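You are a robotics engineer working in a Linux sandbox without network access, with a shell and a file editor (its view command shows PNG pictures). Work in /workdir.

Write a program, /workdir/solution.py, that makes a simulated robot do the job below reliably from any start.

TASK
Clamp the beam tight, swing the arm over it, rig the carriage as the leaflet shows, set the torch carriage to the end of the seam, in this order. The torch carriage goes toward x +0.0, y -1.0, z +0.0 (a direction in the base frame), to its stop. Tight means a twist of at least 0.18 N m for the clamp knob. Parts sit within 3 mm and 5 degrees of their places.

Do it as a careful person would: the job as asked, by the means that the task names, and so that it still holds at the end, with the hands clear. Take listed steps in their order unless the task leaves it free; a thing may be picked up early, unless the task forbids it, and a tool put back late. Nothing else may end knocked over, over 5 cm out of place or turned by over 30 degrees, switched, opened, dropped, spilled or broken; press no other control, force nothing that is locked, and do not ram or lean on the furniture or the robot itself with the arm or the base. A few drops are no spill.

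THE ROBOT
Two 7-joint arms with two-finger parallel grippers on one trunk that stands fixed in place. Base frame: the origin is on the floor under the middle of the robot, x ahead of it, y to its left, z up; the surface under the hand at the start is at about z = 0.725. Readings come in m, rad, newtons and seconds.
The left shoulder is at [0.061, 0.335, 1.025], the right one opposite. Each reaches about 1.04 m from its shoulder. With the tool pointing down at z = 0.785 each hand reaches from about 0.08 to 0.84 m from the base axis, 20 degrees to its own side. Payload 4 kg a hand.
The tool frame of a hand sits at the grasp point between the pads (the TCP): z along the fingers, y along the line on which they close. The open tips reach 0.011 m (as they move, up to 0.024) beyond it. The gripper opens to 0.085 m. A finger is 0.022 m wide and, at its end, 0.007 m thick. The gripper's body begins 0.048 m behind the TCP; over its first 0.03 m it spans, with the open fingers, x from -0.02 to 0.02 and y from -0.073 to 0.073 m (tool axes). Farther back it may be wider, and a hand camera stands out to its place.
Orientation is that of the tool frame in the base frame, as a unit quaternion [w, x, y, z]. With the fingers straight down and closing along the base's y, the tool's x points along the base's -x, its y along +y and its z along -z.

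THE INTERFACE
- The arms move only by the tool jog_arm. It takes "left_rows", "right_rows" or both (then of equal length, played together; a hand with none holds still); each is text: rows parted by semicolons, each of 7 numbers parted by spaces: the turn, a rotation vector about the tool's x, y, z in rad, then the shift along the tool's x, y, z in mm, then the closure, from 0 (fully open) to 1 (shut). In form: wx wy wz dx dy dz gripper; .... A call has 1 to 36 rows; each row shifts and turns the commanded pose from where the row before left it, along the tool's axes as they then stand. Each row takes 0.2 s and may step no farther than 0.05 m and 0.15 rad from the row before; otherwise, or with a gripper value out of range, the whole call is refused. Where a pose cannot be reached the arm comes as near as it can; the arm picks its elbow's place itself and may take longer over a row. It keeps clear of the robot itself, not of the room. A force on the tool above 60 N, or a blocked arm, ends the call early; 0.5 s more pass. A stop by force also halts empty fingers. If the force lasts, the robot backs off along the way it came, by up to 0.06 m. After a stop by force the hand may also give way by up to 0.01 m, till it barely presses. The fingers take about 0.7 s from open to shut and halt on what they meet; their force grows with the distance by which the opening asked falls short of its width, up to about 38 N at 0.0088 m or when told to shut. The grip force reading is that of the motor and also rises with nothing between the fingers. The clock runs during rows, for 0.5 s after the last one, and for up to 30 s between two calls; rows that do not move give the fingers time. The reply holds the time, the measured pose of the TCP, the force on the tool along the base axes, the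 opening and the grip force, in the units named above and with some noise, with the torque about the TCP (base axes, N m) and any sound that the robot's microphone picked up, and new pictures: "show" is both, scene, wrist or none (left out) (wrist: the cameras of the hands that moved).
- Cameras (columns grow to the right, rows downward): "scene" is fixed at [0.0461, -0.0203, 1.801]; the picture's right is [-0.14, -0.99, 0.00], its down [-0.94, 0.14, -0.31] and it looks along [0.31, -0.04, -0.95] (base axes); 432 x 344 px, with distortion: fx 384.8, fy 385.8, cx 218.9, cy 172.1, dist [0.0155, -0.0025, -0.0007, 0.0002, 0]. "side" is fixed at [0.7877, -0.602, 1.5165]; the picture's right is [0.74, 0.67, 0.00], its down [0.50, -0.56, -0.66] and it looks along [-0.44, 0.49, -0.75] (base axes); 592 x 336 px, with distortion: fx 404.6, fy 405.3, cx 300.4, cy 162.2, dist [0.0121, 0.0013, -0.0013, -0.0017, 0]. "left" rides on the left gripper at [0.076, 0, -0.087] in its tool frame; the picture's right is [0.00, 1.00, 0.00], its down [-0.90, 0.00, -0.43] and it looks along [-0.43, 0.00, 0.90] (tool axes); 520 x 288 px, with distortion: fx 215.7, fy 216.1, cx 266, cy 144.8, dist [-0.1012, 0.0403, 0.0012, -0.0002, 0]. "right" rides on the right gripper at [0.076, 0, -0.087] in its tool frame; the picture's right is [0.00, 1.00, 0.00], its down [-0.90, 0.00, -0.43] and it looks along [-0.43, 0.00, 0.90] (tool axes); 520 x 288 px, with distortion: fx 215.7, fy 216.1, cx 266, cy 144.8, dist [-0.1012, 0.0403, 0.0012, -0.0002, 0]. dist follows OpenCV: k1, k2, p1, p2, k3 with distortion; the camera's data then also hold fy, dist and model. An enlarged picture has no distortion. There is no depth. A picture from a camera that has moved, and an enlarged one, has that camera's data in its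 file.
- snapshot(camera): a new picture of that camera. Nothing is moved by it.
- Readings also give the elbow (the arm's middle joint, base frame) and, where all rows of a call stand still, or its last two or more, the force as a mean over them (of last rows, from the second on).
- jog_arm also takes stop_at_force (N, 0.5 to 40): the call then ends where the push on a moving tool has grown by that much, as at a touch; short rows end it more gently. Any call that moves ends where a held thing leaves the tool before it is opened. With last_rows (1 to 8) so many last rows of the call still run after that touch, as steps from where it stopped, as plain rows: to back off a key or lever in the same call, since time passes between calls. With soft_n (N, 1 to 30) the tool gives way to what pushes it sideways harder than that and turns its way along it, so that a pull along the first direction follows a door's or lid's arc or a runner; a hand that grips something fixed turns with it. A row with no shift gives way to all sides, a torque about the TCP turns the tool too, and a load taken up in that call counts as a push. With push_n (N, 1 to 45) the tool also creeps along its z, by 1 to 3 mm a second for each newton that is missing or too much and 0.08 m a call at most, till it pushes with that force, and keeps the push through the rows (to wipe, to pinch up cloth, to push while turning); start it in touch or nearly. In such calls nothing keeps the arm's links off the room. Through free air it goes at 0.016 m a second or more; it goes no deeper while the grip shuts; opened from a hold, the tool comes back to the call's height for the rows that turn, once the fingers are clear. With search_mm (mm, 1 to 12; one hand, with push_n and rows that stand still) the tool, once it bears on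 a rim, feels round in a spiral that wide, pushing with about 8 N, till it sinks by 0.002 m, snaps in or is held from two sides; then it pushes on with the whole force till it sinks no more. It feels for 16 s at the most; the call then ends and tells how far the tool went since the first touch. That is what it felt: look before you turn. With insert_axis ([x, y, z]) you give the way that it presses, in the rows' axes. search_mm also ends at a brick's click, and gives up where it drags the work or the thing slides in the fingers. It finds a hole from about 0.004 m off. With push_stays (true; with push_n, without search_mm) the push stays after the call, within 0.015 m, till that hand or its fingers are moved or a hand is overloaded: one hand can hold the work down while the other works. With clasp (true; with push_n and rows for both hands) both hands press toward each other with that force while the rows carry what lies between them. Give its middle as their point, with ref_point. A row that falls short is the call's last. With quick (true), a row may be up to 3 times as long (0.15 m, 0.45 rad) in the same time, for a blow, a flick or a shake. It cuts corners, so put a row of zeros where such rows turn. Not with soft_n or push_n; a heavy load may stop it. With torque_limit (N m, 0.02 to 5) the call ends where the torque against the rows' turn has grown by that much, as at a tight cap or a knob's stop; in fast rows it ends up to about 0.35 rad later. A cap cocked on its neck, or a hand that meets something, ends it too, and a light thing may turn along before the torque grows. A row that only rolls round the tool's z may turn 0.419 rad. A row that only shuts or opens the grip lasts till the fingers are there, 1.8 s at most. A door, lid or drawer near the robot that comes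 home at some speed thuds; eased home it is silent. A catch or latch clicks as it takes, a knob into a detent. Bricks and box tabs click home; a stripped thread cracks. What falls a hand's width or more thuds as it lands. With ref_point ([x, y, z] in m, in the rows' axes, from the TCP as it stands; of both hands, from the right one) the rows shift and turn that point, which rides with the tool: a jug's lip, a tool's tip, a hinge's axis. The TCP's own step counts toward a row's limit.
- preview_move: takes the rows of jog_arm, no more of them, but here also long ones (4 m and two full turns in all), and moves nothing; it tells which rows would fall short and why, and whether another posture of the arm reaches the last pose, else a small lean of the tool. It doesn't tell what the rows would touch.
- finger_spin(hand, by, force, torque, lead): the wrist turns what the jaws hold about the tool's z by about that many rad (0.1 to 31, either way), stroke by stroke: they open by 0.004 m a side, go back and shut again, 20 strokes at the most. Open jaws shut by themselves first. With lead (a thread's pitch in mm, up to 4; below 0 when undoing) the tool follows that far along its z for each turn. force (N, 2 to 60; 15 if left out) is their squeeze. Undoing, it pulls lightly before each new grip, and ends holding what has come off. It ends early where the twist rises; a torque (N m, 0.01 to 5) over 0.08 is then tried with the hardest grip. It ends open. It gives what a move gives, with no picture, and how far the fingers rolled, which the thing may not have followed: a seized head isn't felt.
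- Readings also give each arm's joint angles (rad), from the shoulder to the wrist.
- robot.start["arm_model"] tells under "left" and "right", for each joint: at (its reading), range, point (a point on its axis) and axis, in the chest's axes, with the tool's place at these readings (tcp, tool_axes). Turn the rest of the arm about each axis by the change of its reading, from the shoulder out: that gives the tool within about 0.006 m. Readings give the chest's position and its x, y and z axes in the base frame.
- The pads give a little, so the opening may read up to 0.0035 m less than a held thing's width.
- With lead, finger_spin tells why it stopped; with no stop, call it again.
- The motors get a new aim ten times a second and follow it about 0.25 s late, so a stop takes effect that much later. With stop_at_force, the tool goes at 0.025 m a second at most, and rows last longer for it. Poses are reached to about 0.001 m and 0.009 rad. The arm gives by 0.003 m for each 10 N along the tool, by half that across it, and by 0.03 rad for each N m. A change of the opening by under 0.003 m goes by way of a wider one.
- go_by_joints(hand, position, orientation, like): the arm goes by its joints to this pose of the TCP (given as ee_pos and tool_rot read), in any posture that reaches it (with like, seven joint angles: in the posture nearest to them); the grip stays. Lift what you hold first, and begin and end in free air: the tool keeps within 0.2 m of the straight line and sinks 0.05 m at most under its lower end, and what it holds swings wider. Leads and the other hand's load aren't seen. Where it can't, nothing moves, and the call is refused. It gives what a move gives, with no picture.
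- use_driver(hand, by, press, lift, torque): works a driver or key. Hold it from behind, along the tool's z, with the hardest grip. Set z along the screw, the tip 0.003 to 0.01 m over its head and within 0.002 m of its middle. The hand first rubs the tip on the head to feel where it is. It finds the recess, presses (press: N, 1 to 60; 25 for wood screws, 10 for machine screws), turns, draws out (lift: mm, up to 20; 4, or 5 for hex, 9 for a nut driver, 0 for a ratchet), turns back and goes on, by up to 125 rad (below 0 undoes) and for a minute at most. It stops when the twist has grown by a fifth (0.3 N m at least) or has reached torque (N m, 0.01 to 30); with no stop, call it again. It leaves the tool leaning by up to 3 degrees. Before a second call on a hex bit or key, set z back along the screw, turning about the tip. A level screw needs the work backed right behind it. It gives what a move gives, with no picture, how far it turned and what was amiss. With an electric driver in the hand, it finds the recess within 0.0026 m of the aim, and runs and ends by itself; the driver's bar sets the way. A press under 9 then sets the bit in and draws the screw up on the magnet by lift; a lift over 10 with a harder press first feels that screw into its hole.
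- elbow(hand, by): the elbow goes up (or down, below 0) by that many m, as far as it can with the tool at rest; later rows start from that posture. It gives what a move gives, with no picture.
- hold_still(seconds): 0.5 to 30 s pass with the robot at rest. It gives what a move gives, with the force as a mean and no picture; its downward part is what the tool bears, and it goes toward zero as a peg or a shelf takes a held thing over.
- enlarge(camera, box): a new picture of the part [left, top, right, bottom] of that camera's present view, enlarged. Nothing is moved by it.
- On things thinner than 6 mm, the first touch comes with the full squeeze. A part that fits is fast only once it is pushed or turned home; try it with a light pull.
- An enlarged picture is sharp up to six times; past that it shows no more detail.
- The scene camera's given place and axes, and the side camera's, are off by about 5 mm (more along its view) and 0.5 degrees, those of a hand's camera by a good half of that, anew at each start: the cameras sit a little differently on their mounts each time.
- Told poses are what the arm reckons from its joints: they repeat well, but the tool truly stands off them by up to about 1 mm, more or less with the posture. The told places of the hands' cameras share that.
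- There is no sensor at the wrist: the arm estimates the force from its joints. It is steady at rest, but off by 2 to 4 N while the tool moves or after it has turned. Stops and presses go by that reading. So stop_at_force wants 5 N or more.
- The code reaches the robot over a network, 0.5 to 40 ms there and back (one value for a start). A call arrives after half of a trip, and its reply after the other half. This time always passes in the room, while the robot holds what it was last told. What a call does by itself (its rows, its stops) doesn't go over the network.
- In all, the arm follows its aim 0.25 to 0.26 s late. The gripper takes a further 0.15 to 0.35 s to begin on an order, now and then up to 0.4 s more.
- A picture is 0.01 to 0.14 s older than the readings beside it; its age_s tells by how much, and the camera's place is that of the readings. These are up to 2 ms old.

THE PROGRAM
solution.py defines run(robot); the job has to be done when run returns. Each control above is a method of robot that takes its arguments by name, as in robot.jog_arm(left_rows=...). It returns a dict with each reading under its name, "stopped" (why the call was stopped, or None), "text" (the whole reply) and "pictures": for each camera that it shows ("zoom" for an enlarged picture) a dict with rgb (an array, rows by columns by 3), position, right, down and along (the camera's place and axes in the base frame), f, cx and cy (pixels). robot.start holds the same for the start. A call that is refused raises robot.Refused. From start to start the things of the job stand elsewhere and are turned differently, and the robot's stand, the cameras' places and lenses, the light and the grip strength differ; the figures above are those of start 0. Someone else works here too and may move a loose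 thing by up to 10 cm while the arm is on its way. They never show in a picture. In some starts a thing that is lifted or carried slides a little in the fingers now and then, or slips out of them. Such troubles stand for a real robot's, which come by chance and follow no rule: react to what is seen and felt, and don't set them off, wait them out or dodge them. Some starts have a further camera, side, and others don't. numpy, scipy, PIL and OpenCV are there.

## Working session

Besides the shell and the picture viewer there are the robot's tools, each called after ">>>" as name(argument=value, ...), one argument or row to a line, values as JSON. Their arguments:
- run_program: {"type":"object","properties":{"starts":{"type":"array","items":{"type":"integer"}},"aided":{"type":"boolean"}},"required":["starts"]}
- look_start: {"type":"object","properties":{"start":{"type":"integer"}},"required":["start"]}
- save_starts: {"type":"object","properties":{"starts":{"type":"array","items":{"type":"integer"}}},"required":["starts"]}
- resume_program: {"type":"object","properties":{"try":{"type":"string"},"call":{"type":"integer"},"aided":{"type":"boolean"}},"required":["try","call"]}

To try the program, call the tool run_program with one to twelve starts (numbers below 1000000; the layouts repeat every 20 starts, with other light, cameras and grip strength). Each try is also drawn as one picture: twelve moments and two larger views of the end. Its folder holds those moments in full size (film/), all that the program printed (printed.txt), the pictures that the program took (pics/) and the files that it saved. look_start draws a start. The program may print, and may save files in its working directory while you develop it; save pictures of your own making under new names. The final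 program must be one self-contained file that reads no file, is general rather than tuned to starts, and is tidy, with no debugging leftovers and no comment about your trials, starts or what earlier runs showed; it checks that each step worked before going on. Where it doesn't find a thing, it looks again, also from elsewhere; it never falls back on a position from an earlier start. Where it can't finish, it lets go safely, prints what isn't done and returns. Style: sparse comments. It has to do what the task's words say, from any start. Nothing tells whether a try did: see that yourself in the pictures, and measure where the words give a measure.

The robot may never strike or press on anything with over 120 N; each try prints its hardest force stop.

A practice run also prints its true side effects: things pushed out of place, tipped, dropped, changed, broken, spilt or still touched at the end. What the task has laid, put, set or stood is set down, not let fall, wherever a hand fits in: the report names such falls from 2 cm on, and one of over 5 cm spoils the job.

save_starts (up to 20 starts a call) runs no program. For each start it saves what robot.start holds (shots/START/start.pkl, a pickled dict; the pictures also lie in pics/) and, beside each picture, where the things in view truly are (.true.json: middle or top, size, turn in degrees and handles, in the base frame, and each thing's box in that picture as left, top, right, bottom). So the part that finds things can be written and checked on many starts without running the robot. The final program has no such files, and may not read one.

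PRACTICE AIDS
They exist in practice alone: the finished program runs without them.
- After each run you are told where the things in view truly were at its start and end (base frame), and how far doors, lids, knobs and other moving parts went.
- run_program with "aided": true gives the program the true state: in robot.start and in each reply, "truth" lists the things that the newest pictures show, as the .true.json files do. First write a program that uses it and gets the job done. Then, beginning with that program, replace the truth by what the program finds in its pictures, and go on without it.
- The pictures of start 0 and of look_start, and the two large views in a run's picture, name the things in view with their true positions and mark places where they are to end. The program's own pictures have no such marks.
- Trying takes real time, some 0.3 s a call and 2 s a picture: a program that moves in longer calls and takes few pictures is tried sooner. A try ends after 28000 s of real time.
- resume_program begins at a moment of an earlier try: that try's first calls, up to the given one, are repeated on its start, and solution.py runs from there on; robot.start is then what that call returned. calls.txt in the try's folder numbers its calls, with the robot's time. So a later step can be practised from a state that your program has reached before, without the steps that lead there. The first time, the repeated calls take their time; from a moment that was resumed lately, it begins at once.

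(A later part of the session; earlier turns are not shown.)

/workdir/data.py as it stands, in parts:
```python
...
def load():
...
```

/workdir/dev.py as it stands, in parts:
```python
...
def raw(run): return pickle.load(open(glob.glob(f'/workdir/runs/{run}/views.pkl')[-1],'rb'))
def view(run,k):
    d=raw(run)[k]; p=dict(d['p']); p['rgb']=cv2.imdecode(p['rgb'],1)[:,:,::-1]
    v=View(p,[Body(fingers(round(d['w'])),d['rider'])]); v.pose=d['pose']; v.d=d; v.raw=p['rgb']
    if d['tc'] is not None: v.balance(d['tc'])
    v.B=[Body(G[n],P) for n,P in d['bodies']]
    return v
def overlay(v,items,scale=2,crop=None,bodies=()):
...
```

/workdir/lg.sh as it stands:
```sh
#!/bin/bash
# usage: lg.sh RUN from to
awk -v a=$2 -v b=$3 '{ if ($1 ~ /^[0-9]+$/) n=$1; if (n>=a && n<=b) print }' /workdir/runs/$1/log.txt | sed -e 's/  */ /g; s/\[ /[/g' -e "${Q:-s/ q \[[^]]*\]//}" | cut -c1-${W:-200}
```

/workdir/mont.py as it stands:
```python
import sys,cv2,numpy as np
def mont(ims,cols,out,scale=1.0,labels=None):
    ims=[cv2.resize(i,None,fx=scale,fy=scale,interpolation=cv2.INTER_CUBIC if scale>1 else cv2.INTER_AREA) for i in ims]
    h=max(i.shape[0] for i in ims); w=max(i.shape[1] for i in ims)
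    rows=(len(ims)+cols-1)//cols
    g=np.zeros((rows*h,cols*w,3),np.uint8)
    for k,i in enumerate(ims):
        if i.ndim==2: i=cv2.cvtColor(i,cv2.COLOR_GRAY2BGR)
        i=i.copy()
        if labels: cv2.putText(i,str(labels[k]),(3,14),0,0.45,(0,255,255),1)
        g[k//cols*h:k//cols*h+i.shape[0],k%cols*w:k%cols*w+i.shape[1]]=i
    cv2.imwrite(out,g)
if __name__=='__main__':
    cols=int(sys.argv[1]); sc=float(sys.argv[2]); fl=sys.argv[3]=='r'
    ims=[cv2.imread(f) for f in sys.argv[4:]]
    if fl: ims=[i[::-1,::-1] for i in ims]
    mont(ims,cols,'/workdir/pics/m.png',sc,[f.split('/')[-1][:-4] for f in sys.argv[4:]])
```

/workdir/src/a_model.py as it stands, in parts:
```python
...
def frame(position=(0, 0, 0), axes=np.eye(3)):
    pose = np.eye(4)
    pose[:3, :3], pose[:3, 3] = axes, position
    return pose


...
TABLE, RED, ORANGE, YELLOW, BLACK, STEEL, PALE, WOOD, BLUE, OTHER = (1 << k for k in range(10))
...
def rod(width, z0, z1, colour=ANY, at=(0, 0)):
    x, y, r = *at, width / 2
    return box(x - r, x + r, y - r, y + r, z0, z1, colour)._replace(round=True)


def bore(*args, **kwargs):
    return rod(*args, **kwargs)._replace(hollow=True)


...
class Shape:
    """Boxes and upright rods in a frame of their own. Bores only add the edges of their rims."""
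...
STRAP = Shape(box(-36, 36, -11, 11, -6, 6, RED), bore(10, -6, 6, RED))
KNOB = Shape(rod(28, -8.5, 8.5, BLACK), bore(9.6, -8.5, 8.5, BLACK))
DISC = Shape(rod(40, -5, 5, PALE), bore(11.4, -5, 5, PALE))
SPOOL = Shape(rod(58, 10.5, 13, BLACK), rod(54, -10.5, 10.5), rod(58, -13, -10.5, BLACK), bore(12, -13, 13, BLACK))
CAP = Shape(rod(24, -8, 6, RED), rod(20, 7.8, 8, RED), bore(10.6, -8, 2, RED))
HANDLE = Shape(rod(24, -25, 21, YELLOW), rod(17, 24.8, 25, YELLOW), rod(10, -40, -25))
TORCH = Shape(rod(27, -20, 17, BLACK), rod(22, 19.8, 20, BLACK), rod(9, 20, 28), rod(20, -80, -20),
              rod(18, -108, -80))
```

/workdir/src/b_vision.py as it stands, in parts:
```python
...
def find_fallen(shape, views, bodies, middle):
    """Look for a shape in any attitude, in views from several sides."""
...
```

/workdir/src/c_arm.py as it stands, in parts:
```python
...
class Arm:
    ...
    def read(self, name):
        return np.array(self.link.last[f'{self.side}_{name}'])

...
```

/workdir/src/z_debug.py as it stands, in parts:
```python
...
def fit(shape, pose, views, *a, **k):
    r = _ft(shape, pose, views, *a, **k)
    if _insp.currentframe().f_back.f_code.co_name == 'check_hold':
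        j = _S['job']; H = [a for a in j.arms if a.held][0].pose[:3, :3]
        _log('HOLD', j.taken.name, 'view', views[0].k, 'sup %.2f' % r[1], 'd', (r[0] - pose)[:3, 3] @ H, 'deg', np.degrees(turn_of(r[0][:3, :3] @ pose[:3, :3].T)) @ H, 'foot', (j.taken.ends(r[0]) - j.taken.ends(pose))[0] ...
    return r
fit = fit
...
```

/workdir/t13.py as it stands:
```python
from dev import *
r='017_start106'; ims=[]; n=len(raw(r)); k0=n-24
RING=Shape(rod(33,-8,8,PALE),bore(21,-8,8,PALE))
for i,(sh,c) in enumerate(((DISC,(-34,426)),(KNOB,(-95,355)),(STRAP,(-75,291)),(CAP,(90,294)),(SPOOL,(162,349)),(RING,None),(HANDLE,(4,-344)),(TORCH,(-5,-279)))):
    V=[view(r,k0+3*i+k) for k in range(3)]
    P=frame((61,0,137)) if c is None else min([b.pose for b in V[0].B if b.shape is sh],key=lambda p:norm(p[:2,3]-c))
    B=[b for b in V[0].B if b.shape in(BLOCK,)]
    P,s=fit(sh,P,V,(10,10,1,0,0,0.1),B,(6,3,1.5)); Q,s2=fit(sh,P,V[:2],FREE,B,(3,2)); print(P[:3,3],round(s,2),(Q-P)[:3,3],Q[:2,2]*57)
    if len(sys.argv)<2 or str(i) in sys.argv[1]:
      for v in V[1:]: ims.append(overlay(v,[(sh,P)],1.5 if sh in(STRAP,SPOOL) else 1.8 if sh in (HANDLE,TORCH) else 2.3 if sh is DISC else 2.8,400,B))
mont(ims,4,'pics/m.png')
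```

```bash
cd /workdir && grep -ho "'stopped': [\"'][^{}]*" runs/015_start10*/log.txt | sed -e 's/, "[a-z]* joints allow.*//' -e 's/row [0-9]*/row N/' | sort | uniq -c; grep -n "PREVIEW" runs/015_start10*/log.txt | cut -c1-330; W=230 Q='s/{"[a-z]* joints allow a turn about the tool.s z of":/{/' ./lg.sh 015_start107 236 275
```

```text
      7 'stopped': "stopped in row N (left hand): TOUCH; the commanded pose now lies on the row's line, as far along as the tool got"
      6 'stopped': "stopped in row N (right hand): TOUCH; the commanded pose now lies on the row's line, as far along as the tool got"
      1 'stopped': 'the twist at the wrist rose to the torque asked for', 'fingers rolled': 8.378, 'strokes': 6
runs/015_start106/log.txt:258:## PREVIEW can_follow/travel/go fall short: row 19, 20, 21, 22, 23, 24, 25 (row 19: the arm would meet the robot's body; short by 0.031 m and 0.035 rad; another posture of the arm reaches the last pose)
runs/015_start106/log.txt:259:## PREVIEW can_follow/travel/go row 27, 28, 29, 30, 31, 32, 33, 34, 35, 36 (row 27: the arm would meet the robot's body; short by 0.016 m and 0.122 rad; another posture of the arm reaches the last pose)
runs/015_start106/log.txt:260:## PREVIEW can_follow/travel/go 28, 29, 30, 31, 32, 33, 34, 35, 36 (row 25: joint 6, 7 at its end (1 is at the shoulder); short by 0.011 m and 0.14 rad; another posture of the arm reaches the last pose)
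runs/015_start106/log.txt:264:## PREVIEW can_follow/travel/go fall short: row 19, 20, 21, 22, 23, 24, 25 (row 19: the arm would meet the robot's body; short by 0.031 m and 0.035 rad; another posture of the arm reaches the last pose)
runs/015_start106/log.txt:265:## PREVIEW can_follow/travel/go row 27, 28, 29, 30, 31, 32, 33, 34, 35, 36 (row 27: the arm would meet the robot's body; short by 0.016 m and 0.122 rad; another posture of the arm reaches the last pose)
runs/015_start106/log.txt:266:## PREVIEW can_follow/travel/go 28, 29, 30, 31, 32, 33, 34, 35, 36 (row 25: joint 6, 7 at its end (1 is at the shoulder); short by 0.011 m and 0.14 rad; another posture of the arm reaches the last pose)
runs/015_start106/log.txt:270:## PREVIEW can_follow/travel/go fall short: row 19, 20, 21, 22, 23, 24, 25 (row 19: the arm would meet the robot's body; short by 0.031 m and 0.035 rad; another posture of the arm reaches the last pose)
runs/015_start106/log.txt:271:## PREVIEW can_follow/travel/go row 27, 28, 29, 30, 31, 32, 33, 34, 35, 36 (row 27: the arm would meet the robot's body; short by 0.016 m and 0.122 rad; another posture of the arm reaches the last pose)
runs/015_start106/log.txt:272:## PREVIEW can_follow/travel/go 28, 29, 30, 31, 32, 33, 34, 35, 36 (row 25: joint 6, 7 at its end (1 is at the shoulder); short by 0.011 m and 0.14 rad; another posture of the arm reaches the last pose)
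runs/015_start106/log.txt:276:## PREVIEW can_follow/travel/go fall short: row 19, 20, 21, 22, 23, 24, 25 (row 19: the arm would meet the robot's body; short by 0.031 m and 0.035 rad; another posture of the arm reaches the last pose)
runs/015_start106/log.txt:277:## PREVIEW can_follow/travel/go row 27, 28, 29, 30, 31, 32, 33, 34, 35, 36 (row 27: the arm would meet the robot's body; short by 0.016 m and 0.122 rad; another posture of the arm reaches the last pose)
runs/015_start106/log.txt:278:## PREVIEW can_follow/travel/go 28, 29, 30, 31, 32, 33, 34, 35, 36 (row 25: joint 6, 7 at its end (1 is at the shoulder); short by 0.011 m and 0.14 rad; another posture of the arm reaches the last pose)
runs/015_start106/log.txt:282:## PREVIEW can_follow/travel/go fall short: row 19, 20, 21, 22, 23, 24, 25 (row 19: the arm would meet the robot's body; short by 0.031 m and 0.035 rad; another posture of the arm reaches the last pose)
runs/015_start106/log.txt:283:## PREVIEW can_follow/travel/go row 27, 28, 29, 30, 31, 32, 33, 34, 35, 36 (row 27: the arm would meet the robot's body; short by 0.016 m and 0.122 rad; another posture of the arm reaches the last pose)
runs/015_start106/log.txt:284:## PREVIEW can_follow/travel/go 28, 29, 30, 31, 32, 33, 34, 35, 36 (row 25: joint 6, 7 at its end (1 is at the shoulder); short by 0.011 m and 0.14 rad; another posture of the arm reaches the last pose)
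runs/015_start106/log.txt:288:## PREVIEW can_follow/travel/go fall short: row 19, 20, 21, 22, 23, 24, 25 (row 19: the arm would meet the robot's body; short by 0.031 m and 0.035 rad; another posture of the arm reaches the last pose)
runs/015_start106/log.txt:289:## PREVIEW can_follow/travel/go row 27, 28, 29, 30, 31, 32, 33, 34, 35, 36 (row 27: the arm would meet the robot's body; short by 0.016 m and 0.122 rad; another posture of the arm reaches the last pose)
runs/015_start106/log.txt:290:## PREVIEW can_follow/travel/go 28, 29, 30, 31, 32, 33, 34, 35, 36 (row 25: joint 6, 7 at its end (1 is at the shoulder); short by 0.011 m and 0.14 rad; another posture of the arm reaches the last pose)
runs/015_start107/log.txt:537:## PREVIEW can_follow/travel/go ld fall short: row 10, 11, 12, 13 (row 10: joint 6, 7 at its end (1 is at the shoulder); short by 0.002 m and 0.105 rad; another posture of the arm reaches the last pose)
runs/015_start107/log.txt:545:## PREVIEW can_follow/travel/park 28, 29, 30, 31, 32, 33, 34, 35, 36 (row 28: joint 6, 7 at its end (1 is at the shoulder); short by 0.003 m and 0.07 rad; another posture of the arm reaches the last pose)
runs/015_start107/log.txt:567:## PREVIEW can_follow/travel/go uld fall short: row 3, 4, 5, 6, 7, 8 (row 3: joint 6, 7 at its end (1 is at the shoulder); short by 0.027 m and 0.0 rad; another posture of the arm reaches the last pose)
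runs/015_start107/log.txt:572:## PREVIEW can_follow/travel/go all short: row 32, 33, 34, 35, 36 (row 32: joint 6, 7 at its end (1 is at the shoulder); short by 0.003 m and 0.105 rad; another posture of the arm reaches the last pose)
runs/015_start107/log.txt:576:## PREVIEW can_follow/travel/go  short: row 31, 32, 33, 34, 35, 36 (row 31: joint 6, 7 at its end (1 is at the shoulder); short by 0.004 m and 0.14 rad; another posture of the arm reaches the last pose)
runs/015_start107/log.txt:580:## PREVIEW can_follow/travel/go t: row 30, 31, 32, 33, 34, 35, 36 (row 30: joint 6, 7 at its end (1 is at the shoulder); short by 0.007 m and 0.209 rad; another posture of the arm reaches the last pose)
runs/015_start107/log.txt:588:## PREVIEW can_follow/travel/go 8, 29, 30, 31, 32, 33, 34, 35, 36 (row 18: joint 5, 7 at its end (1 is at the shoulder); short by 0.006 m and 0.122 rad; another posture of the arm reaches the last pose)
runs/015_start107/log.txt:589:## PREVIEW can_follow/travel/go  17, 29, 30, 31, 32, 33, 34, 35, 36 (row 8: joint 5, 7 at its end (1 is at the shoulder); short by 0.003 m and 0.14 rad; another posture of the arm reaches the last pose)
runs/015_start107/log.txt:596:## PREVIEW can_follow/travel/go hand would fall short: row 12, 13 (row 12: joint 6, 7 at its end (1 is at the shoulder); short by 0.004 m and 0.122 rad; another posture of the arm reaches the last pose)
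runs/015_start107/log.txt:600:## PREVIEW can_follow/travel/go t: row 30, 31, 32, 33, 34, 35, 36 (row 30: joint 6, 7 at its end (1 is at the shoulder); short by 0.001 m and 0.262 rad; another posture of the arm reaches the last pose)
runs/015_start107/log.txt:612:## PREVIEW can_follow/travel/go uld fall short: row 10, 11, 12, 13 (row 10: joint 6, 7 at its end (1 is at the shoulder); short by 0.002 m and 0.07 rad; another posture of the arm reaches the last pose)
runs/015_start107/log.txt:616:## PREVIEW can_follow/travel/go : row 29, 30, 31, 32, 33, 34, 35, 36 (row 29: joint 7 at its end (1 is at the shoulder); short by 0.002 m and 0.314 rad; another posture of the arm reaches the last pose)
runs/015_start107/log.txt:641:## PREVIEW can_follow/travel/go ld fall short: row 10, 11, 12, 13 (row 10: joint 6, 7 at its end (1 is at the shoulder); short by 0.002 m and 0.105 rad; another posture of the arm reaches the last pose)
runs/015_start107/log.txt:645:## PREVIEW can_follow/travel/go 27, 28, 29, 30, 31, 32, 33, 34, 35, 36 (row 27: joint 7 at its end (1 is at the shoulder); short by 0.0 m and 0.052 rad; another posture of the arm reaches the last pose)
runs/015_start107/log.txt:650:## PREVIEW can_follow/travel/park 28, 29, 30, 31, 32, 33, 34, 35, 36 (row 28: joint 6, 7 at its end (1 is at the shoulder); short by 0.003 m and 0.07 rad; another posture of the arm reaches the last pose)
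runs/015_start107/log.txt:672:## PREVIEW can_follow/travel/go uld fall short: row 3, 4, 5, 6, 7, 8 (row 3: joint 6, 7 at its end (1 is at the shoulder); short by 0.028 m and 0.0 rad; another posture of the arm reaches the last pose)
runs/015_start107/log.txt:677:## PREVIEW can_follow/travel/go all short: row 32, 33, 34, 35, 36 (row 32: joint 6, 7 at its end (1 is at the shoulder); short by 0.003 m and 0.087 rad; another posture of the arm reaches the last pose)
runs/015_start107/log.txt:681:## PREVIEW can_follow/travel/go  short: row 31, 32, 33, 34, 35, 36 (row 31: joint 6, 7 at its end (1 is at the shoulder); short by 0.004 m and 0.14 rad; another posture of the arm reaches the last pose)
runs/015_start107/log.txt:685:## PREVIEW can_follow/travel/go t: row 30, 31, 32, 33, 34, 35, 36 (row 30: joint 6, 7 at its end (1 is at the shoulder); short by 0.007 m and 0.209 rad; another posture of the arm reaches the last pose)
runs/015_start107/log.txt:693:## PREVIEW can_follow/travel/go 27, 28, 29, 30, 31, 32, 33, 34, 35 (row 18: joint 5, 7 at its end (1 is at the shoulder); short by 0.008 m and 0.14 rad; another posture of the arm reaches the last pose)
runs/015_start107/log.txt:694:## PREVIEW can_follow/travel/go 18, 29, 30, 31, 32, 33, 34, 35, 36 (row 8: joint 5, 7 at its end (1 is at the shoulder); short by 0.001 m and 0.052 rad; another posture of the arm reaches the last pose)
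runs/015_start107/log.txt:701:## PREVIEW can_follow/travel/go uld fall short: row 10, 11, 12, 13 (row 10: joint 6, 7 at its end (1 is at the shoulder); short by 0.002 m and 0.07 rad; another posture of the arm reaches the last pose)
runs/015_start107/log.txt:729:## PREVIEW can_follow/travel/go would fall short: row 10, 11, 12, 13 (row 10: joint 7 at its end (1 is at the shoulder); short by 0.002 m and 0.105 rad; another posture of the arm reaches the last pose)
runs/015_start107/log.txt:733:## PREVIEW can_follow/travel/go , 28, 29, 30, 31, 32, 33, 34, 35, 36 (row 27: joint 7 at its end (1 is at the shoulder); short by 0.001 m and 0.052 rad; another posture of the arm reaches the last pose)
runs/015_start107/log.txt:738:## PREVIEW can_follow/travel/park 28, 29, 30, 31, 32, 33, 34, 35, 36 (row 28: joint 6, 7 at its end (1 is at the shoulder); short by 0.003 m and 0.07 rad; another posture of the arm reaches the last pose)
runs/015_start107/log.txt:760:## PREVIEW can_follow/travel/go uld fall short: row 3, 4, 5, 6, 7, 8 (row 3: joint 6, 7 at its end (1 is at the shoulder); short by 0.027 m and 0.0 rad; another posture of the arm reaches the last pose)
runs/015_start107/log.txt:765:## PREVIEW can_follow/travel/go all short: row 32, 33, 34, 35, 36 (row 32: joint 6, 7 at its end (1 is at the shoulder); short by 0.003 m and 0.087 rad; another posture of the arm reaches the last pose)
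runs/015_start107/log.txt:769:## PREVIEW can_follow/travel/go  short: row 31, 32, 33, 34, 35, 36 (row 31: joint 6, 7 at its end (1 is at the shoulder); short by 0.004 m and 0.14 rad; another posture of the arm reaches the last pose)
runs/015_start107/log.txt:773:## PREVIEW can_follow/travel/go t: row 30, 31, 32, 33, 34, 35, 36 (row 30: joint 6, 7 at its end (1 is at the shoulder); short by 0.007 m and 0.209 rad; another posture of the arm reaches the last pose)
runs/015_start107/log.txt:787:## PREVIEW can_follow/travel/go would fall short: row 10, 11, 12, 13 (row 10: joint 7 at its end (1 is at the shoulder); short by 0.003 m and 0.105 rad; another posture of the arm reaches the last pose)
runs/015_start107/log.txt:815:## PREVIEW can_follow/travel/go would fall short: row 10, 11, 12, 13 (row 10: joint 7 at its end (1 is at the shoulder); short by 0.002 m and 0.105 rad; another posture of the arm reaches the last pose)
runs/015_start107/log.txt:819:## PREVIEW can_follow/travel/go , 28, 29, 30, 31, 32, 33, 34, 35, 36 (row 27: joint 7 at its end (1 is at the shoulder); short by 0.001 m and 0.052 rad; another posture of the arm reaches the last pose)
runs/015_start107/log.txt:824:## PREVIEW can_follow/travel/park 28, 29, 30, 31, 32, 33, 34, 35, 36 (row 28: joint 6, 7 at its end (1 is at the shoulder); short by 0.003 m and 0.07 rad; another posture of the arm reaches the last pose)
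runs/015_start107/log.txt:846:## PREVIEW can_follow/travel/go uld fall short: row 3, 4, 5, 6, 7, 8 (row 3: joint 6, 7 at its end (1 is at the shoulder); short by 0.024 m and 0.0 rad; another posture of the arm reaches the last pose)
runs/015_start107/log.txt:851:## PREVIEW can_follow/travel/go all short: row 32, 33, 34, 35, 36 (row 32: joint 6, 7 at its end (1 is at the shoulder); short by 0.003 m and 0.087 rad; another posture of the arm reaches the last pose)
runs/015_start107/log.txt:855:## PREVIEW can_follow/travel/go  short: row 31, 32, 33, 34, 35, 36 (row 31: joint 6, 7 at its end (1 is at the shoulder); short by 0.004 m and 0.14 rad; another posture of the arm reaches the last pose)
runs/015_start107/log.txt:859:## PREVIEW can_follow/travel/go t: row 30, 31, 32, 33, 34, 35, 36 (row 30: joint 6, 7 at its end (1 is at the shoulder); short by 0.007 m and 0.209 rad; another posture of the arm reaches the last pose)
runs/015_start107/log.txt:873:## PREVIEW can_follow/travel/go uld fall short: row 10, 11, 12, 13 (row 10: joint 6, 7 at its end (1 is at the shoulder); short by 0.002 m and 0.07 rad; another posture of the arm reaches the last pose)
runs/015_start107/log.txt:896:## PREVIEW can_follow/travel/park  8, 9, 10, 11, 12, 13, 14, 15, 16, 17 (row 4: joint 7 at its end (1 is at the shoulder); short by 0.006 m and 0.035 rad; another posture of the arm reaches the last pose)
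 236 285.2 l travel/go/insert [-80.3 159.3 115.9] y-180 l0 e[-0.2 -0.7 -0.3] r[-4 2 7] F [-0.5 1.4 -1.4] w22.1 q [0.7 0.4 -0.0 2.1 -0.0 0.6 -0.7] { [5.061, -3.665]}
 237 view 49 check_hold/lower/insert
HOLD clamp strap view 49 sup 0.84 d [-0.6 -0.5 0.4] deg [-0.1 -0.7 -0.0] foot [-0.6 -0.5 -0.1]
 238 286.4 l lower/insert/fit_part [-79.4 160.2 109.5] y180 l1 e[0.8 0.2 0.3] r[4 8 -3] F [-1.3 0.3 -1.8] w22.1 q [0.7 0.4 -0.0 2.1 -0.0 0.6 -0.7] { [5.061, -3.665]}
 239 287.5 l lower/insert/fit_part [-80.7 160.7 105.6] y180 l0 e[-0.5 0.7 0.4] r[2 -4 -3] F [-1.0 0.6 -2.3] w22.1 q [0.7 0.4 0.0 2.2 0.0 0.5 -0.7] { [5.061, -3.665]}
 240 288.6 l lower/insert/fit_part [-79.8 160.0 100.8] y180 l0 e[0.4 -0.0 -0.9] r[2 -4 -3] F [-1.9 -0.2 -2.0] w22.1 q [0.7 0.4 0.0 2.2 0.0 0.5 -0.7] { [5.061, -3.665]}
 241 292.0 l feel/sink/lower [-80.1 159.8 74.0] y180 l0 e[-0.3 -0.2 5.8] r[0 -4 -2] F [0.3 0.6 0.5] w22.1 q [0.7 0.5 0.0 2.2 0.0 0.4 -0.7] {'stopped': "stopped in row 14 (left hand): TOUCH; the commanded pose now lies on the row's
 242 293.1 l grip/release/fit_part [-80.0 159.8 74.0] y180 l0 e[0.1 -0.0 0.0] r[-6 8 2] F [1.6 0.4 -0.1] w36.4 q [0.7 0.5 -0.0 2.2 -0.0 0.4 -0.7] { [5.061, -3.491]}
 243 295.3 l release/fit_part [-80.1 159.6 133.9] y180 l0 e[-0.1 -0.4 -0.1] r[0 0 -2] F [0.5 0.9 -1.5] w36.4 q [0.7 0.4 -0.0 2.1 -0.0 0.6 -0.7] { [5.061, -3.665]}
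 244 view 50 fit_part
 246 296.5 l travel/go/go_to_see [-133.7 160.3 154.8] y180 l0 e[-0.2 -0.2 0.0] r[0 -2 0] F [1.9 1.4 0.0] w36.4 q [0.8 0.2 -0.0 2.2 0.0 0.7 -0.8] { [5.411, -3.142]}
 247 297.8 l travel/go/go_to_see [-133.7 160.3 154.8] y180 l0 e[-0.2 -0.2 0.0] r[0 0 0] F [2.1 2.0 -0.3] w36.4 q [0.8 0.2 -0.0 2.2 0.0 0.7 -0.8] { [5.411, -3.142]}
 248 view 51 close_views/fit_part
NOTE examine/fit_part clamp strap q0.85 True [-80.0 160.0 52.5] z[0.3 0.4 -57.3] x-0.2 d[-0.2 0.2 -0.3]
DONE fit_part clamp strap
PLAN clamp knob left cost 3.1 seat True grasp [0.0 0.0 17.4] pick [-54.5 297.3 25.9] y167 l0 put [-80.0 160.0 84.9] y165 l0 0.7s
 250 300.8 l travel/go/go_to_see [-51.2 297.5 242.5] y167 l0 e[-0.4 0.9 0.5] r[0 2 11] F [1.0 0.3 1.3] w85.2 q [0.4 0.1 0.1 2.1 -0.0 1.0 -0.0] { [3.142, -2.967]}
 251 302.1 l travel/go/go_to_see [-50.9 295.8 241.2] y166 l0 e[-0.1 -0.8 -0.8] r[2 2 -5] F [1.0 -0.8 -0.3] w85.2 q [0.4 0.1 0.1 2.1 -0.0 1.0 -0.0] { [3.142, -2.967]}
 252 view 52 approach/fit_part/tighten
NOTE refresh/approach/fit_part wire spool q0.00 False None 
 254 303.8 l travel/go/go_to_see [-89.6 304.8 143.5] y166 l0 e[0.0 0.3 0.4] r[2 4 -5] F [0.4 0.0 1.3] w85.2 q [0.4 0.2 0.1 2.3 -0.0 0.6 -0.0] { [4.887, -4.712]}
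 255 305.3 l travel/go/go_to_see [-89.2 304.9 111.1] y167 l0 e[0.4 0.4 0.6] r[-4 -4 5] F [1.9 0.1 0.1] w85.2 q [0.4 0.3 0.1 2.4 -0.1 0.5 0.0] { [4.887, -4.712]}
 256 view 53 close_views/approach/fit_part
 258 307.1 l travel/go/approach [-54.4 296.3 97.6] y166 l0 e[0.1 -1.0 -0.9] r[2 4 -5] F [1.9 -0.3 -0.1] w42.0 q [0.4 0.4 0.1 2.3 -0.1 0.5 0.0] { [4.538, -4.363]}
 259 308.4 l travel/go/approach [-54.9 297.6 86.3] y167 l0 e[-0.4 0.3 0.3] r[-4 -4 5] F [1.9 0.8 -0.2] w42.0 q [0.3 0.4 0.1 2.3 -0.1 0.4 0.0] { [4.363, -4.363]}
 260 view 54 approach/fit_part/tighten
NOTE examine/approach/fit_part clamp knob q0.82 True [-55.6 298.4 7.0] z[-2.7 -0.4 -57.2] x-13.2 d[-1.1 1.1 -1.5]
 261 310.0 l reach_in/take/fit_part [-53.0 298.5 59.6] y167 l3 e[0.1 -0.3 0.2] r[6 -3 -3] F [1.3 1.2 0.8] w42.0 q [0.3 0.5 0.1 2.3 -0.1 0.4 0.1] { [4.363, -4.363]}
 262 311.1 l reach_in/take/fit_part [-53.1 299.0 48.7] y167 l3 e[0.5 0.3 0.3] r[-7 0 -1] F [1.1 1.5 0.8] w42.0 q [0.3 0.6 0.0 2.3 -0.1 0.3 0.1] { [4.363, -4.363]}
 263 313.1 l reach_in/take/fit_part [-55.3 299.1 24.0] y167 l3 e[-0.5 0.6 -0.4] r[3 -1 5] F [0.5 -0.4 -0.8] w42.0 q [0.3 0.6 0.0 2.3 -0.1 0.2 0.1] { [4.363, -4.363]}
 264 314.7 l grip/take/fit_part [-55.3 299.0 25.3] y167 l3 e[-0.0 -0.1 1.3] r[4 -2 -6] F [0.1 0.5 3.1] w28.1 q [0.3 0.6 0.0 2.3 -0.1 0.2 0.1] { [4.363, -4.363]}
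 265 315.8 l take/fit_part/tighten [-52.8 299.2 41.0] y167 l3 e[-0.2 0.1 -1.2] r[-2 2 0] F [-2.0 0.2 -0.8] w28.1 q [0.3 0.6 0.0 2.3 -0.1 0.3 0.1] { [4.363, -4.363]}
 267 319.1 l travel/go/insert [-79.3 160.0 115.7] y165 l0 e[1.4 -0.2 -0.1] r[0 0 1] F [0.6 0.3 0.5] w28.1 q [0.8 0.4 0.1 2.1 -0.1 0.6 -0.3] { [4.712, -3.84]}
 268 320.4 l travel/go/insert [-81.2 160.3 115.5] y165 l0 e[-0.5 0.1 -0.3] r[-2 0 3] F [0.3 -1.4 0.6] w28.1 q [0.8 0.4 0.1 2.2 -0.1 0.6 -0.3] { [4.712, -3.84]}
 269 view 55 check_hold/lower/insert
HOLD clamp knob view 55 sup 0.67 d [-1.1 -0.3 0.6] deg [-0.0 3.9 0.0] foot [-1.7 -0.3 0.6]
 270 321.6 l lower/insert/fit_part [-80.5 160.6 108.9] y165 l0 e[0.2 0.4 0.1] r[-2 0 3] F [1.2 -0.9 -1.1] w28.1 q [0.8 0.4 0.1 2.2 -0.1 0.6 -0.3] { [4.712, -3.84]}
 271 322.7 l lower/insert/fit_part [-80.4 160.2 104.4] y165 l0 e[0.3 0.0 -0.4] r[-2 2 -5] F [1.4 -1.6 -0.1] w28.1 q [0.8 0.4 0.1 2.2 -0.1 0.5 -0.3] { [4.712, -3.84]}
 272 323.6 l lower/insert/fit_part [-81.2 159.4 101.1] y165 l0 e[-0.5 -0.8 -0.2] r[4 -5 3] F [0.8 -1.1 -2.1] w28.1 q [0.8 0.4 0.1 2.2 -0.1 0.5 -0.3] { [4.712, -3.84]}
 273 325.4 l feel/sink/lower [-81.5 160.8 91.4] y165 l0 e[-0.3 1.4 11.6] r[-2 2 0] F [-1.5 -0.4 2.0] w28.1 q [0.8 0.5 0.1 2.2 -0.1 0.5 -0.3] {'stopped': "stopped in row 7 (left hand): TOUCH; the commanded pose now lies on the row'
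 274 326.5 l feel/sink/lower [-81.5 160.8 91.4] y165 l0 e[0.0 0.0 11.6] r[2 0 0] F [-0.7 2.4 0.0] w28.1 q [0.8 0.5 0.1 2.2 -0.1 0.5 -0.3] {'stopped': "stopped in row 3 (left hand): TOUCH; the commanded pose now lies on the row's l
 275 327.6 l grip/release/fit_part [-80.7 160.0 91.2] y165 l0 e[0.8 -0.8 -0.2] r[0 0 0] F [0.3 1.1 0.3] w41.5 q [0.8 0.5 0.1 2.2 -0.1 0.5 -0.3] { [4.712, -3.84]}
```

```bash
cd /workdir && python3 -c "
import pickle,numpy as np
s=pickle.load(open('shots/0/start.pkl','rb'))
print(s.keys())
for k,v in s['arm_model']['left'].items(): print(k,v)
print(s['arm_model'].keys())
for k,v in s['arm_model']['right'].items(): print(k,v)
for i in range(20):
    s=pickle.load(open(f'shots/{i}/start.pkl','rb')); print(i,s['chest position'],s['left_joint angles'],s['right_joint angles'])
"
```

```text
dict_keys(['stopped', 'text', 'time_s', 'left_ee_pos', 'left_tool_rot', 'left_contact_force', 'left_torque', 'left_grip_width', 'left_grip_force', 'left_joint angles', 'left_elbow', 'right_ee_pos', 'right_tool_rot', 'right_contact_force', 'right_torque', 'right_grip_width', 'right_grip_force', 'right_joint angles', 'right_elbow', 'chest position', 'chest axes', 'pictures', 'arm_model'])
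at [0.27611, 0.63705, -0.50876, 0.95766, 0.29409, 1.60692, 2.45393]
range [[-3.05433, 3.05433], [-2.19911, 2.19911], [-3.05433, 3.05433], [0.03491, 2.53073], [-3.05433, 3.05433], [-2.04204, 2.04204], [-3.05433, 3.05433]]
point [[0.06, 0.33, -0.1284], [0.0615, 0.3352, 0.0], [0.1836, 0.3072, 0.1691], [0.3001, 0.2684, 0.3401], [0.4573, 0.1317, 0.3498], [0.5391, 0.0645, 0.3538], [0.5392, 0.0642, 0.1863]]
axis [[0.0, 0.0, -1.0], [0.2727, 0.9621, 0.0], [0.5723, -0.1622, 0.8038], [0.6149, 0.7335, -0.2898], [0.7731, -0.6332, 0.0377], [0.6336, 0.7736, -0.0002], [0.0012, -0.0012, -1.0]]
slides [False, False, False, False, False, False, False]
tcp [0.5394, 0.064, 0.0443]
tool_axes [[-1.0, -0.0015, -0.0012], [-0.0015, 1.0, -0.0012], [0.0012, -0.0012, -1.0]]
dict_keys(['left', 'right'])
at [2.10609, -0.6065, 1.42855, 1.58912, 0.60179, 1.63485, 2.47767]
range [[-3.05433, 3.05433], [-2.19911, 2.19911], [-3.05433, 3.05433], [0.03491, 2.53073], [-3.05433, 3.05433], [-2.04204, 2.04204], [-3.05433, 3.05433]]
point [[0.06, -0.33, -0.1284], [0.0646, -0.3273, 0.0], [0.1313, -0.4271, 0.1729], [0.189, -0.5263, 0.3493], [0.3495, -0.3943, 0.3666], [0.4327, -0.3291, 0.3736], [0.433, -0.3289, 0.2061]]
axis [[0.0, 0.0, 1.0], [-0.8601, -0.5101, 0.0], [-0.2908, 0.4902, -0.8217], [-0.5369, 0.6272, 0.5642], [-0.7865, -0.6141, -0.0658], [-0.6154, 0.7882, -0.0008], [-0.002, -0.0005, 1.0]]
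slides [False, False, False, False, False, False, False]
tcp [0.4332, -0.3288, 0.0641]
tool_axes [[-1.0, 0.0011, -0.002], [0.0011, 1.0, 0.0005], [0.002, 0.0005, -1.0]]
0 [0.0002, -0.0001, 1.0246] [0.276, 0.637, -0.51, 0.958, 0.293, 1.607, 2.454] [2.107, -0.606, 1.428, 1.59, 0.602, 1.635, 2.478]
1 [-0.0002, 0.0, 1.0249] [0.164, 0.302, -0.438, 1.333, 0.127, 1.534, 2.552] [-0.475, 0.552, -1.161, 1.431, 0.504, 1.482, 2.47]
2 [-0.0, -0.0, 1.025] [-0.763, 0.525, -1.297, 1.634, 0.515, 1.379, 2.538] [-0.017, 0.569, -0.7, 1.295, 0.358, 1.401, 2.48]
3 [-0.0001, 0.0001, 1.0248] [0.323, 0.396, -0.358, 1.349, 0.136, 1.421, 2.464] [0.632, 0.367, 1.079, 1.487, -0.321, 1.48, -2.693]
4 [0.0001, -0.0001, 1.0247] [-0.14, 0.368, -0.476, 1.546, 0.175, 1.269, 2.78] [-0.157, 0.305, -0.789, 1.461, 0.216, 1.466, 2.512]
5 [0.0001, 0.0001, 1.0247] [0.36, 0.41, -0.328, 1.349, 0.131, 1.403, 2.457] [0.52, 0.393, 1.005, 1.485, -0.333, 1.447, -2.648]
6 [0.0001, 0.0001, 1.025] [0.3, 0.372, -0.377, 1.271, 0.134, 1.524, 2.484] [-0.862, 0.506, -1.468, 1.461, 0.504, 1.616, 2.576]
7 [0.0, 0.0001, 1.0248] [0.009, 0.354, -0.71, 1.306, 0.227, 1.562, 2.454] [0.435, 0.686, 1.175, 1.356, -0.627, 1.496, -2.447]
8 [-0.0, 0.0, 1.0248] [0.176, 0.332, -0.466, 1.323, 0.147, 1.52, 2.512] [-0.569, 0.586, -1.223, 1.564, 0.559, 1.384, 2.44]
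9 [0.0001, 0.0001, 1.0247] [-0.068, 0.319, -0.367, 1.422, 0.113, 1.421, 2.843] [-0.157, 0.305, -0.803, 1.4, 0.218, 1.525, 2.508]
10 [-0.0001, 0.0001, 1.0247] [0.033, 0.564, -0.641, 1.26, 0.328, 1.421, 2.494] [-0.595, 0.358, -1.285, 1.534, 0.342, 1.506, 2.447]
11 [0.0, 0.0, 1.0248] [-0.709, 0.527, -1.278, 1.585, 0.51, 1.412, 2.525] [-0.154, 0.318, -0.784, 1.51, 0.223, 1.407, 2.505]
12 [0.0, -0.0, 1.0249] [0.41, 0.332, -0.45, 1.548, 0.148, 1.295, 2.262] [1.998, -0.623, 1.316, 1.593, 0.607, 1.7, 2.492]
13 [-0.0002, -0.0002, 1.0248] [0.213, 0.37, -0.457, 1.393, 0.162, 1.415, 2.473] [0.654, 0.447, 1.168, 1.391, -0.41, 1.562, -2.662]
14 [0.0001, -0.0001, 1.0248] [0.367, 0.403, -0.342, 1.185, 0.133, 1.574, 2.459] [2.162, -0.466, 1.372, 1.621, 0.456, 1.613, 2.347]
15 [-0.0, 0.0001, 1.0248] [-0.016, 0.267, -0.565, 1.496, 0.143, 1.421, 2.585] [-0.428, 0.541, -1.124, 1.374, 0.483, 1.52, 2.48]
16 [0.0001, -0.0, 1.0247] [0.243, 0.628, -0.459, 1.18, 0.269, 1.391, 2.47] [-0.892, 0.496, -1.482, 1.459, 0.496, 1.627, 2.594]
17 [-0.0, 0.0002, 1.0248] [0.0, 0.522, -0.607, 1.314, 0.295, 1.393, 2.548] [-0.258, 0.272, -0.843, 1.485, 0.202, 1.473, 2.559]
18 [0.0002, -0.0, 1.0249] [0.23, 0.33, 0.539, 1.553, -0.173, 1.306, -2.812] [-0.058, 0.548, -0.682, 1.381, 0.346, 1.33, 2.51]
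19 [-0.0001, 0.0, 1.0248] [-0.74, 0.496, -1.262, 1.597, 0.478, 1.401, 2.571] [-0.061, 0.569, -0.717, 1.37, 0.37, 1.337, 2.482]
```

```bash
cd /workdir && python3 - <<'E'
import re
p='src/a_model.py'; s=open(p).read()
a=s.index("KNOB = Shape("); b=s.index("SPOOL = Shape(")
s=s[:a]+'''KNOB = Shape(rod(28, -5, 8, BLACK), rod(18, -8.5, -5), bore(9.6, -8.5, 8.5, BLACK))
DISC = Shape(rod(40, -4.5, 4.5, PALE), rod(39, -5, 5, PALE), bore(11.4, -5, 5, PALE))
'''+s[b:]
s=s.replace("HANDLE = Shape(rod(24, -25, 21, YELLOW), rod(17, 24.8, 25, YELLOW)","HANDLE = Shape(rod(24, -25, 22, YELLOW), rod(18, 24.8, 25, YELLOW)")
s=s.replace("rod(9, 20, 28)","rod(10, 20, 27.5)")
open(p,'w').write(s)
E
grep -n "view.*look_around" runs/015_start107/log.txt | head -4;  grep -n "view.*look_around" runs/015_start106/log.txt | head -4; grep "NOTE hunt" runs/015_start10*/log.txt | cut -c1-150 | head -8
python3 - <<'E'
from dev import *
d=raw('015_start107')[58]; 
for t in d['truth']:
    if 'knob' in t['name']: print(t)
E
python3 t13.py 016
```

```text
327: 339 view 66 look_around/hunt/fit_part
330: 343 view 67 look_around/hunt/fit_part
333: 347 view 68 look_around/hunt/fit_part
336: 351 view 69 look_around/hunt/fit_part
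244: 251 view 50 look_around/hunt/fit_part
247: 255 view 51 look_around/hunt/fit_part
250: 259 view 52 look_around/hunt/fit_part
253: 263 view 53 look_around/hunt/fit_part
runs/015_start106/log.txt:NOTE hunt/fit_part/tighten clamp knob q0.46 True [-241.4  136.5  122.5] z[-40.5  -0.2  40.6] x-0.9 d[-162.4  -23.8   47.2]
runs/015_start107/log.txt:NOTE hunt/fit_part/tighten clamp knob q0.28 False [ -59.6 -167.9   72.3] z[ 56.0 -11.5   3.9] x65.3 d[19.6 -7.9 -2.4]
runs/015_start107/log.txt:NOTE hunt/fit_part/tighten clamp knob q0.23 False [ 125.2 -823.4   80.0] z[-48.8 -29.9   1.7] x-56.8 d[140.2 -77.2  71.5]
runs/015_start107/log.txt:NOTE hunt/fit_part/tighten clamp knob q0.28 False [ -58.3 -167.8   70.4] z[57.0 -4.8  3.1] x0.6 d[-43.3 578.4  61.9]
runs/015_start107/log.txt:NOTE hunt/fit_part/tighten clamp knob q0.23 False [ 116.5 -814.3   80.4] z[-19.3  54.0  -0.2] x19.7 d[131.5 -68.1  71.9]
runs/015_start107/log.txt:NOTE hunt/fit_part/tighten clamp knob q0.40 True [ 114.6 -893.6   70.2] z[-52.0  24.0  -0.4] x67.0 d[ 129.6 -147.5   61.7]
runs/015_start107/log.txt:NOTE hunt/fit_part/tighten clamp knob q0.23 False [ 152.6 -833.4  141.8] z[-50.6 -26.9  -0.5] x-62.5 d[38.0 60.2 71.6]
runs/015_start107/log.txt:NOTE hunt/fit_part/tighten clamp knob q0.27 False [ 116.4 -819.0   79.8] z[-20.0  53.7  -0.2] x20.6 d[131.2 -74.3  71.3]
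{'name': 'clamp knob', 'centre': [0.32, 0.11, 0.792], 'size': [0.028, 0.028, 0.017], 'yaw': 133.0, 'tilt': 0, 'foot_top_z': [0.784, 0.801]}
{'name': 'clamp knob', 'centre': [0.594, -0.364, 0.733], 'size': [0.028, 0.028, 0.017], 'yaw': 159.0, 'tilt': 0, 'foot_top_z': [0.725, 0.742]}
[-33.86 426.51   5.56] 0.76 [ 0.1  -0.   -0.03] [-0.33 -0.66]
[-94.91 354.83   8.99] 0.84 [0.07 0.12 0.05] [-0.44 -0.92]
[-75.77 290.83   6.44] 0.85 [ 0.04 -0.01 -0.13] [-0.66  0.28]
[ 90.2  294.65   8.69] 0.85 [-0.09  0.06 -0.13] [ 0.29 -0.13]
[161.68 348.89  13.2 ] 0.74 [ 0.    0.35 -0.34] [0.1  0.34]
[ 61.01  -0.15 137.48] 0.7 [0.12 0.01 0.09] [-1.54  0.5 ]
[   4.93 -343.58  117.69] 0.68 [-0.5   0.01 -0.95] [-0.08 -0.12]
[  -4.69 -279.49  111.95] 0.71 [ 0.02 -0.03  0.5 ] [ 0.52 -0.08]
```

View /workdir/pics/m.png

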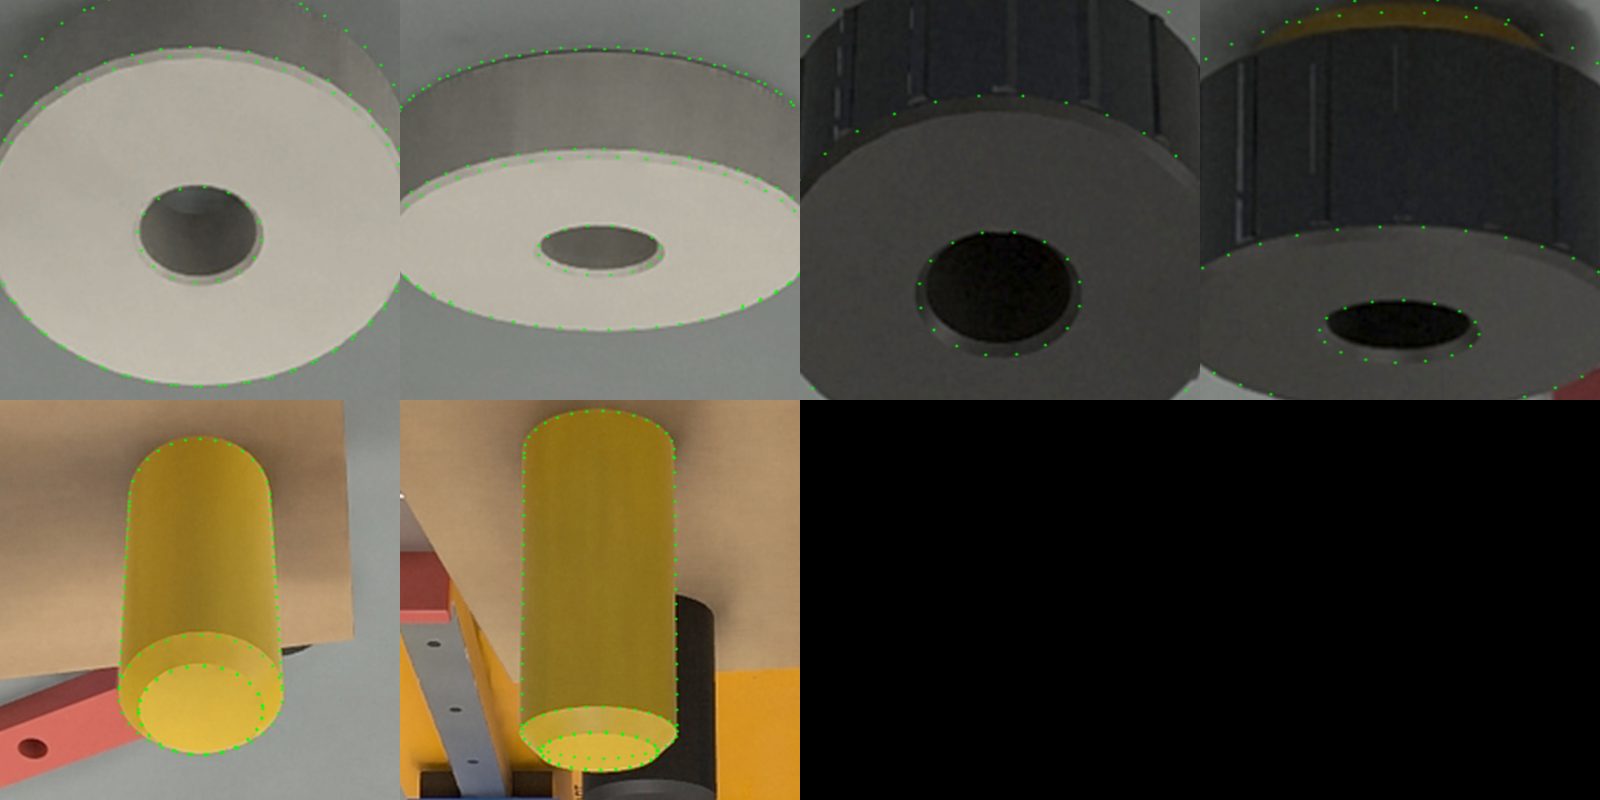

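```bash
cd /workdir && python3 - <<'E'
from dev import *
r='017_start106'; n=len(raw(r)); k0=n-24
V=[view(r,k0+3+k) for k in range(3)]
P=frame((-94.9,354.85,9.0))
res=[]
for zb in (-5,-4.5,-4,-3.5,-3,-2.5,-2,-1.5):
  for d in (16,17,18,19,20,21,22):
    sh=Shape(rod(28,zb,8,BLACK),rod(d,-8.5,zb),bore(9.6,-8.5,8.5,BLACK))
    res.append((round(fit(sh,P,V,(1,1,.3,0,0,0),(),(1.5,))[1],3),zb,d))
res.sort(reverse=True); print(res[:6])
_,zb,d=res[0]; sh=Shape(rod(28,zb,8,BLACK),rod(d,-8.5,zb),bore(9.6,-8.5,8.5,BLACK))
ims=[overlay(v,[(sh,P)],2,400) for v in V[1:]]
V=[view('015_start107',k) for k in (66,67,68,69)]
t=time.time(); Q,q=find_fallen(sh,V,V[0].B,(-80,-160)); print(Q,q,time.time()-t)
ims+=[overlay(v,[(sh,Q)],5,400) for v in V]
V=[view('015_start106',k) for k in (50,51,52,53)]
t=time.time(); Q,q=find_fallen(sh,V,V[0].B,(-80,160)); print(Q,q,time.time()-t)
ims+=[overlay(v,[(sh,Q)],5,400) for v in V[1:3]]
mont(ims,4,'pics/m.png')
print([t for t in V[1].d['truth'] if 'knob' in t['name']], V[0].d['base'][:3,3])
E
```

```text
[(np.float64(0.889), -4, 17), (np.float64(0.887), -4, 16), (np.float64(0.886), -4, 18), (np.float64(0.883), -3.5, 17), (np.float64(0.879), -3.5, 16), (np.float64(0.879), -4, 19)]
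[[   0.22    0.2     0.95  -60.29]
 [   0.69    0.66   -0.3  -167.36]
 [  -0.69    0.73    0.     72.4 ]
 [   0.      0.      0.      1.  ]] 0.48829586023033517 5.872618913650513
[[  0.     0.06   1.   -59.31]
 [ -0.     1.    -0.06 158.44]
 [ -1.    -0.     0.    73.01]
 [  0.     0.     0.     1.  ]] 0.48484247499014116 3.072124719619751
[{'name': 'clamp knob', 'centre': [0.441, 0.158, 0.798], 'size': [0.028, 0.028, 0.017], 'yaw': -93.0, 'tilt': 90, 'foot_top_z': [0.778, 0.818]}, {'name': 'clamp knob', 'centre': [0.414, -0.366, 0.733], 'size': [0.028, 0.028, 0.017], 'yaw': 152.0, 'tilt': 0, 'foot_top_z': [0.725, 0.742]}] [-501.2    -0.47 -724.21]
```

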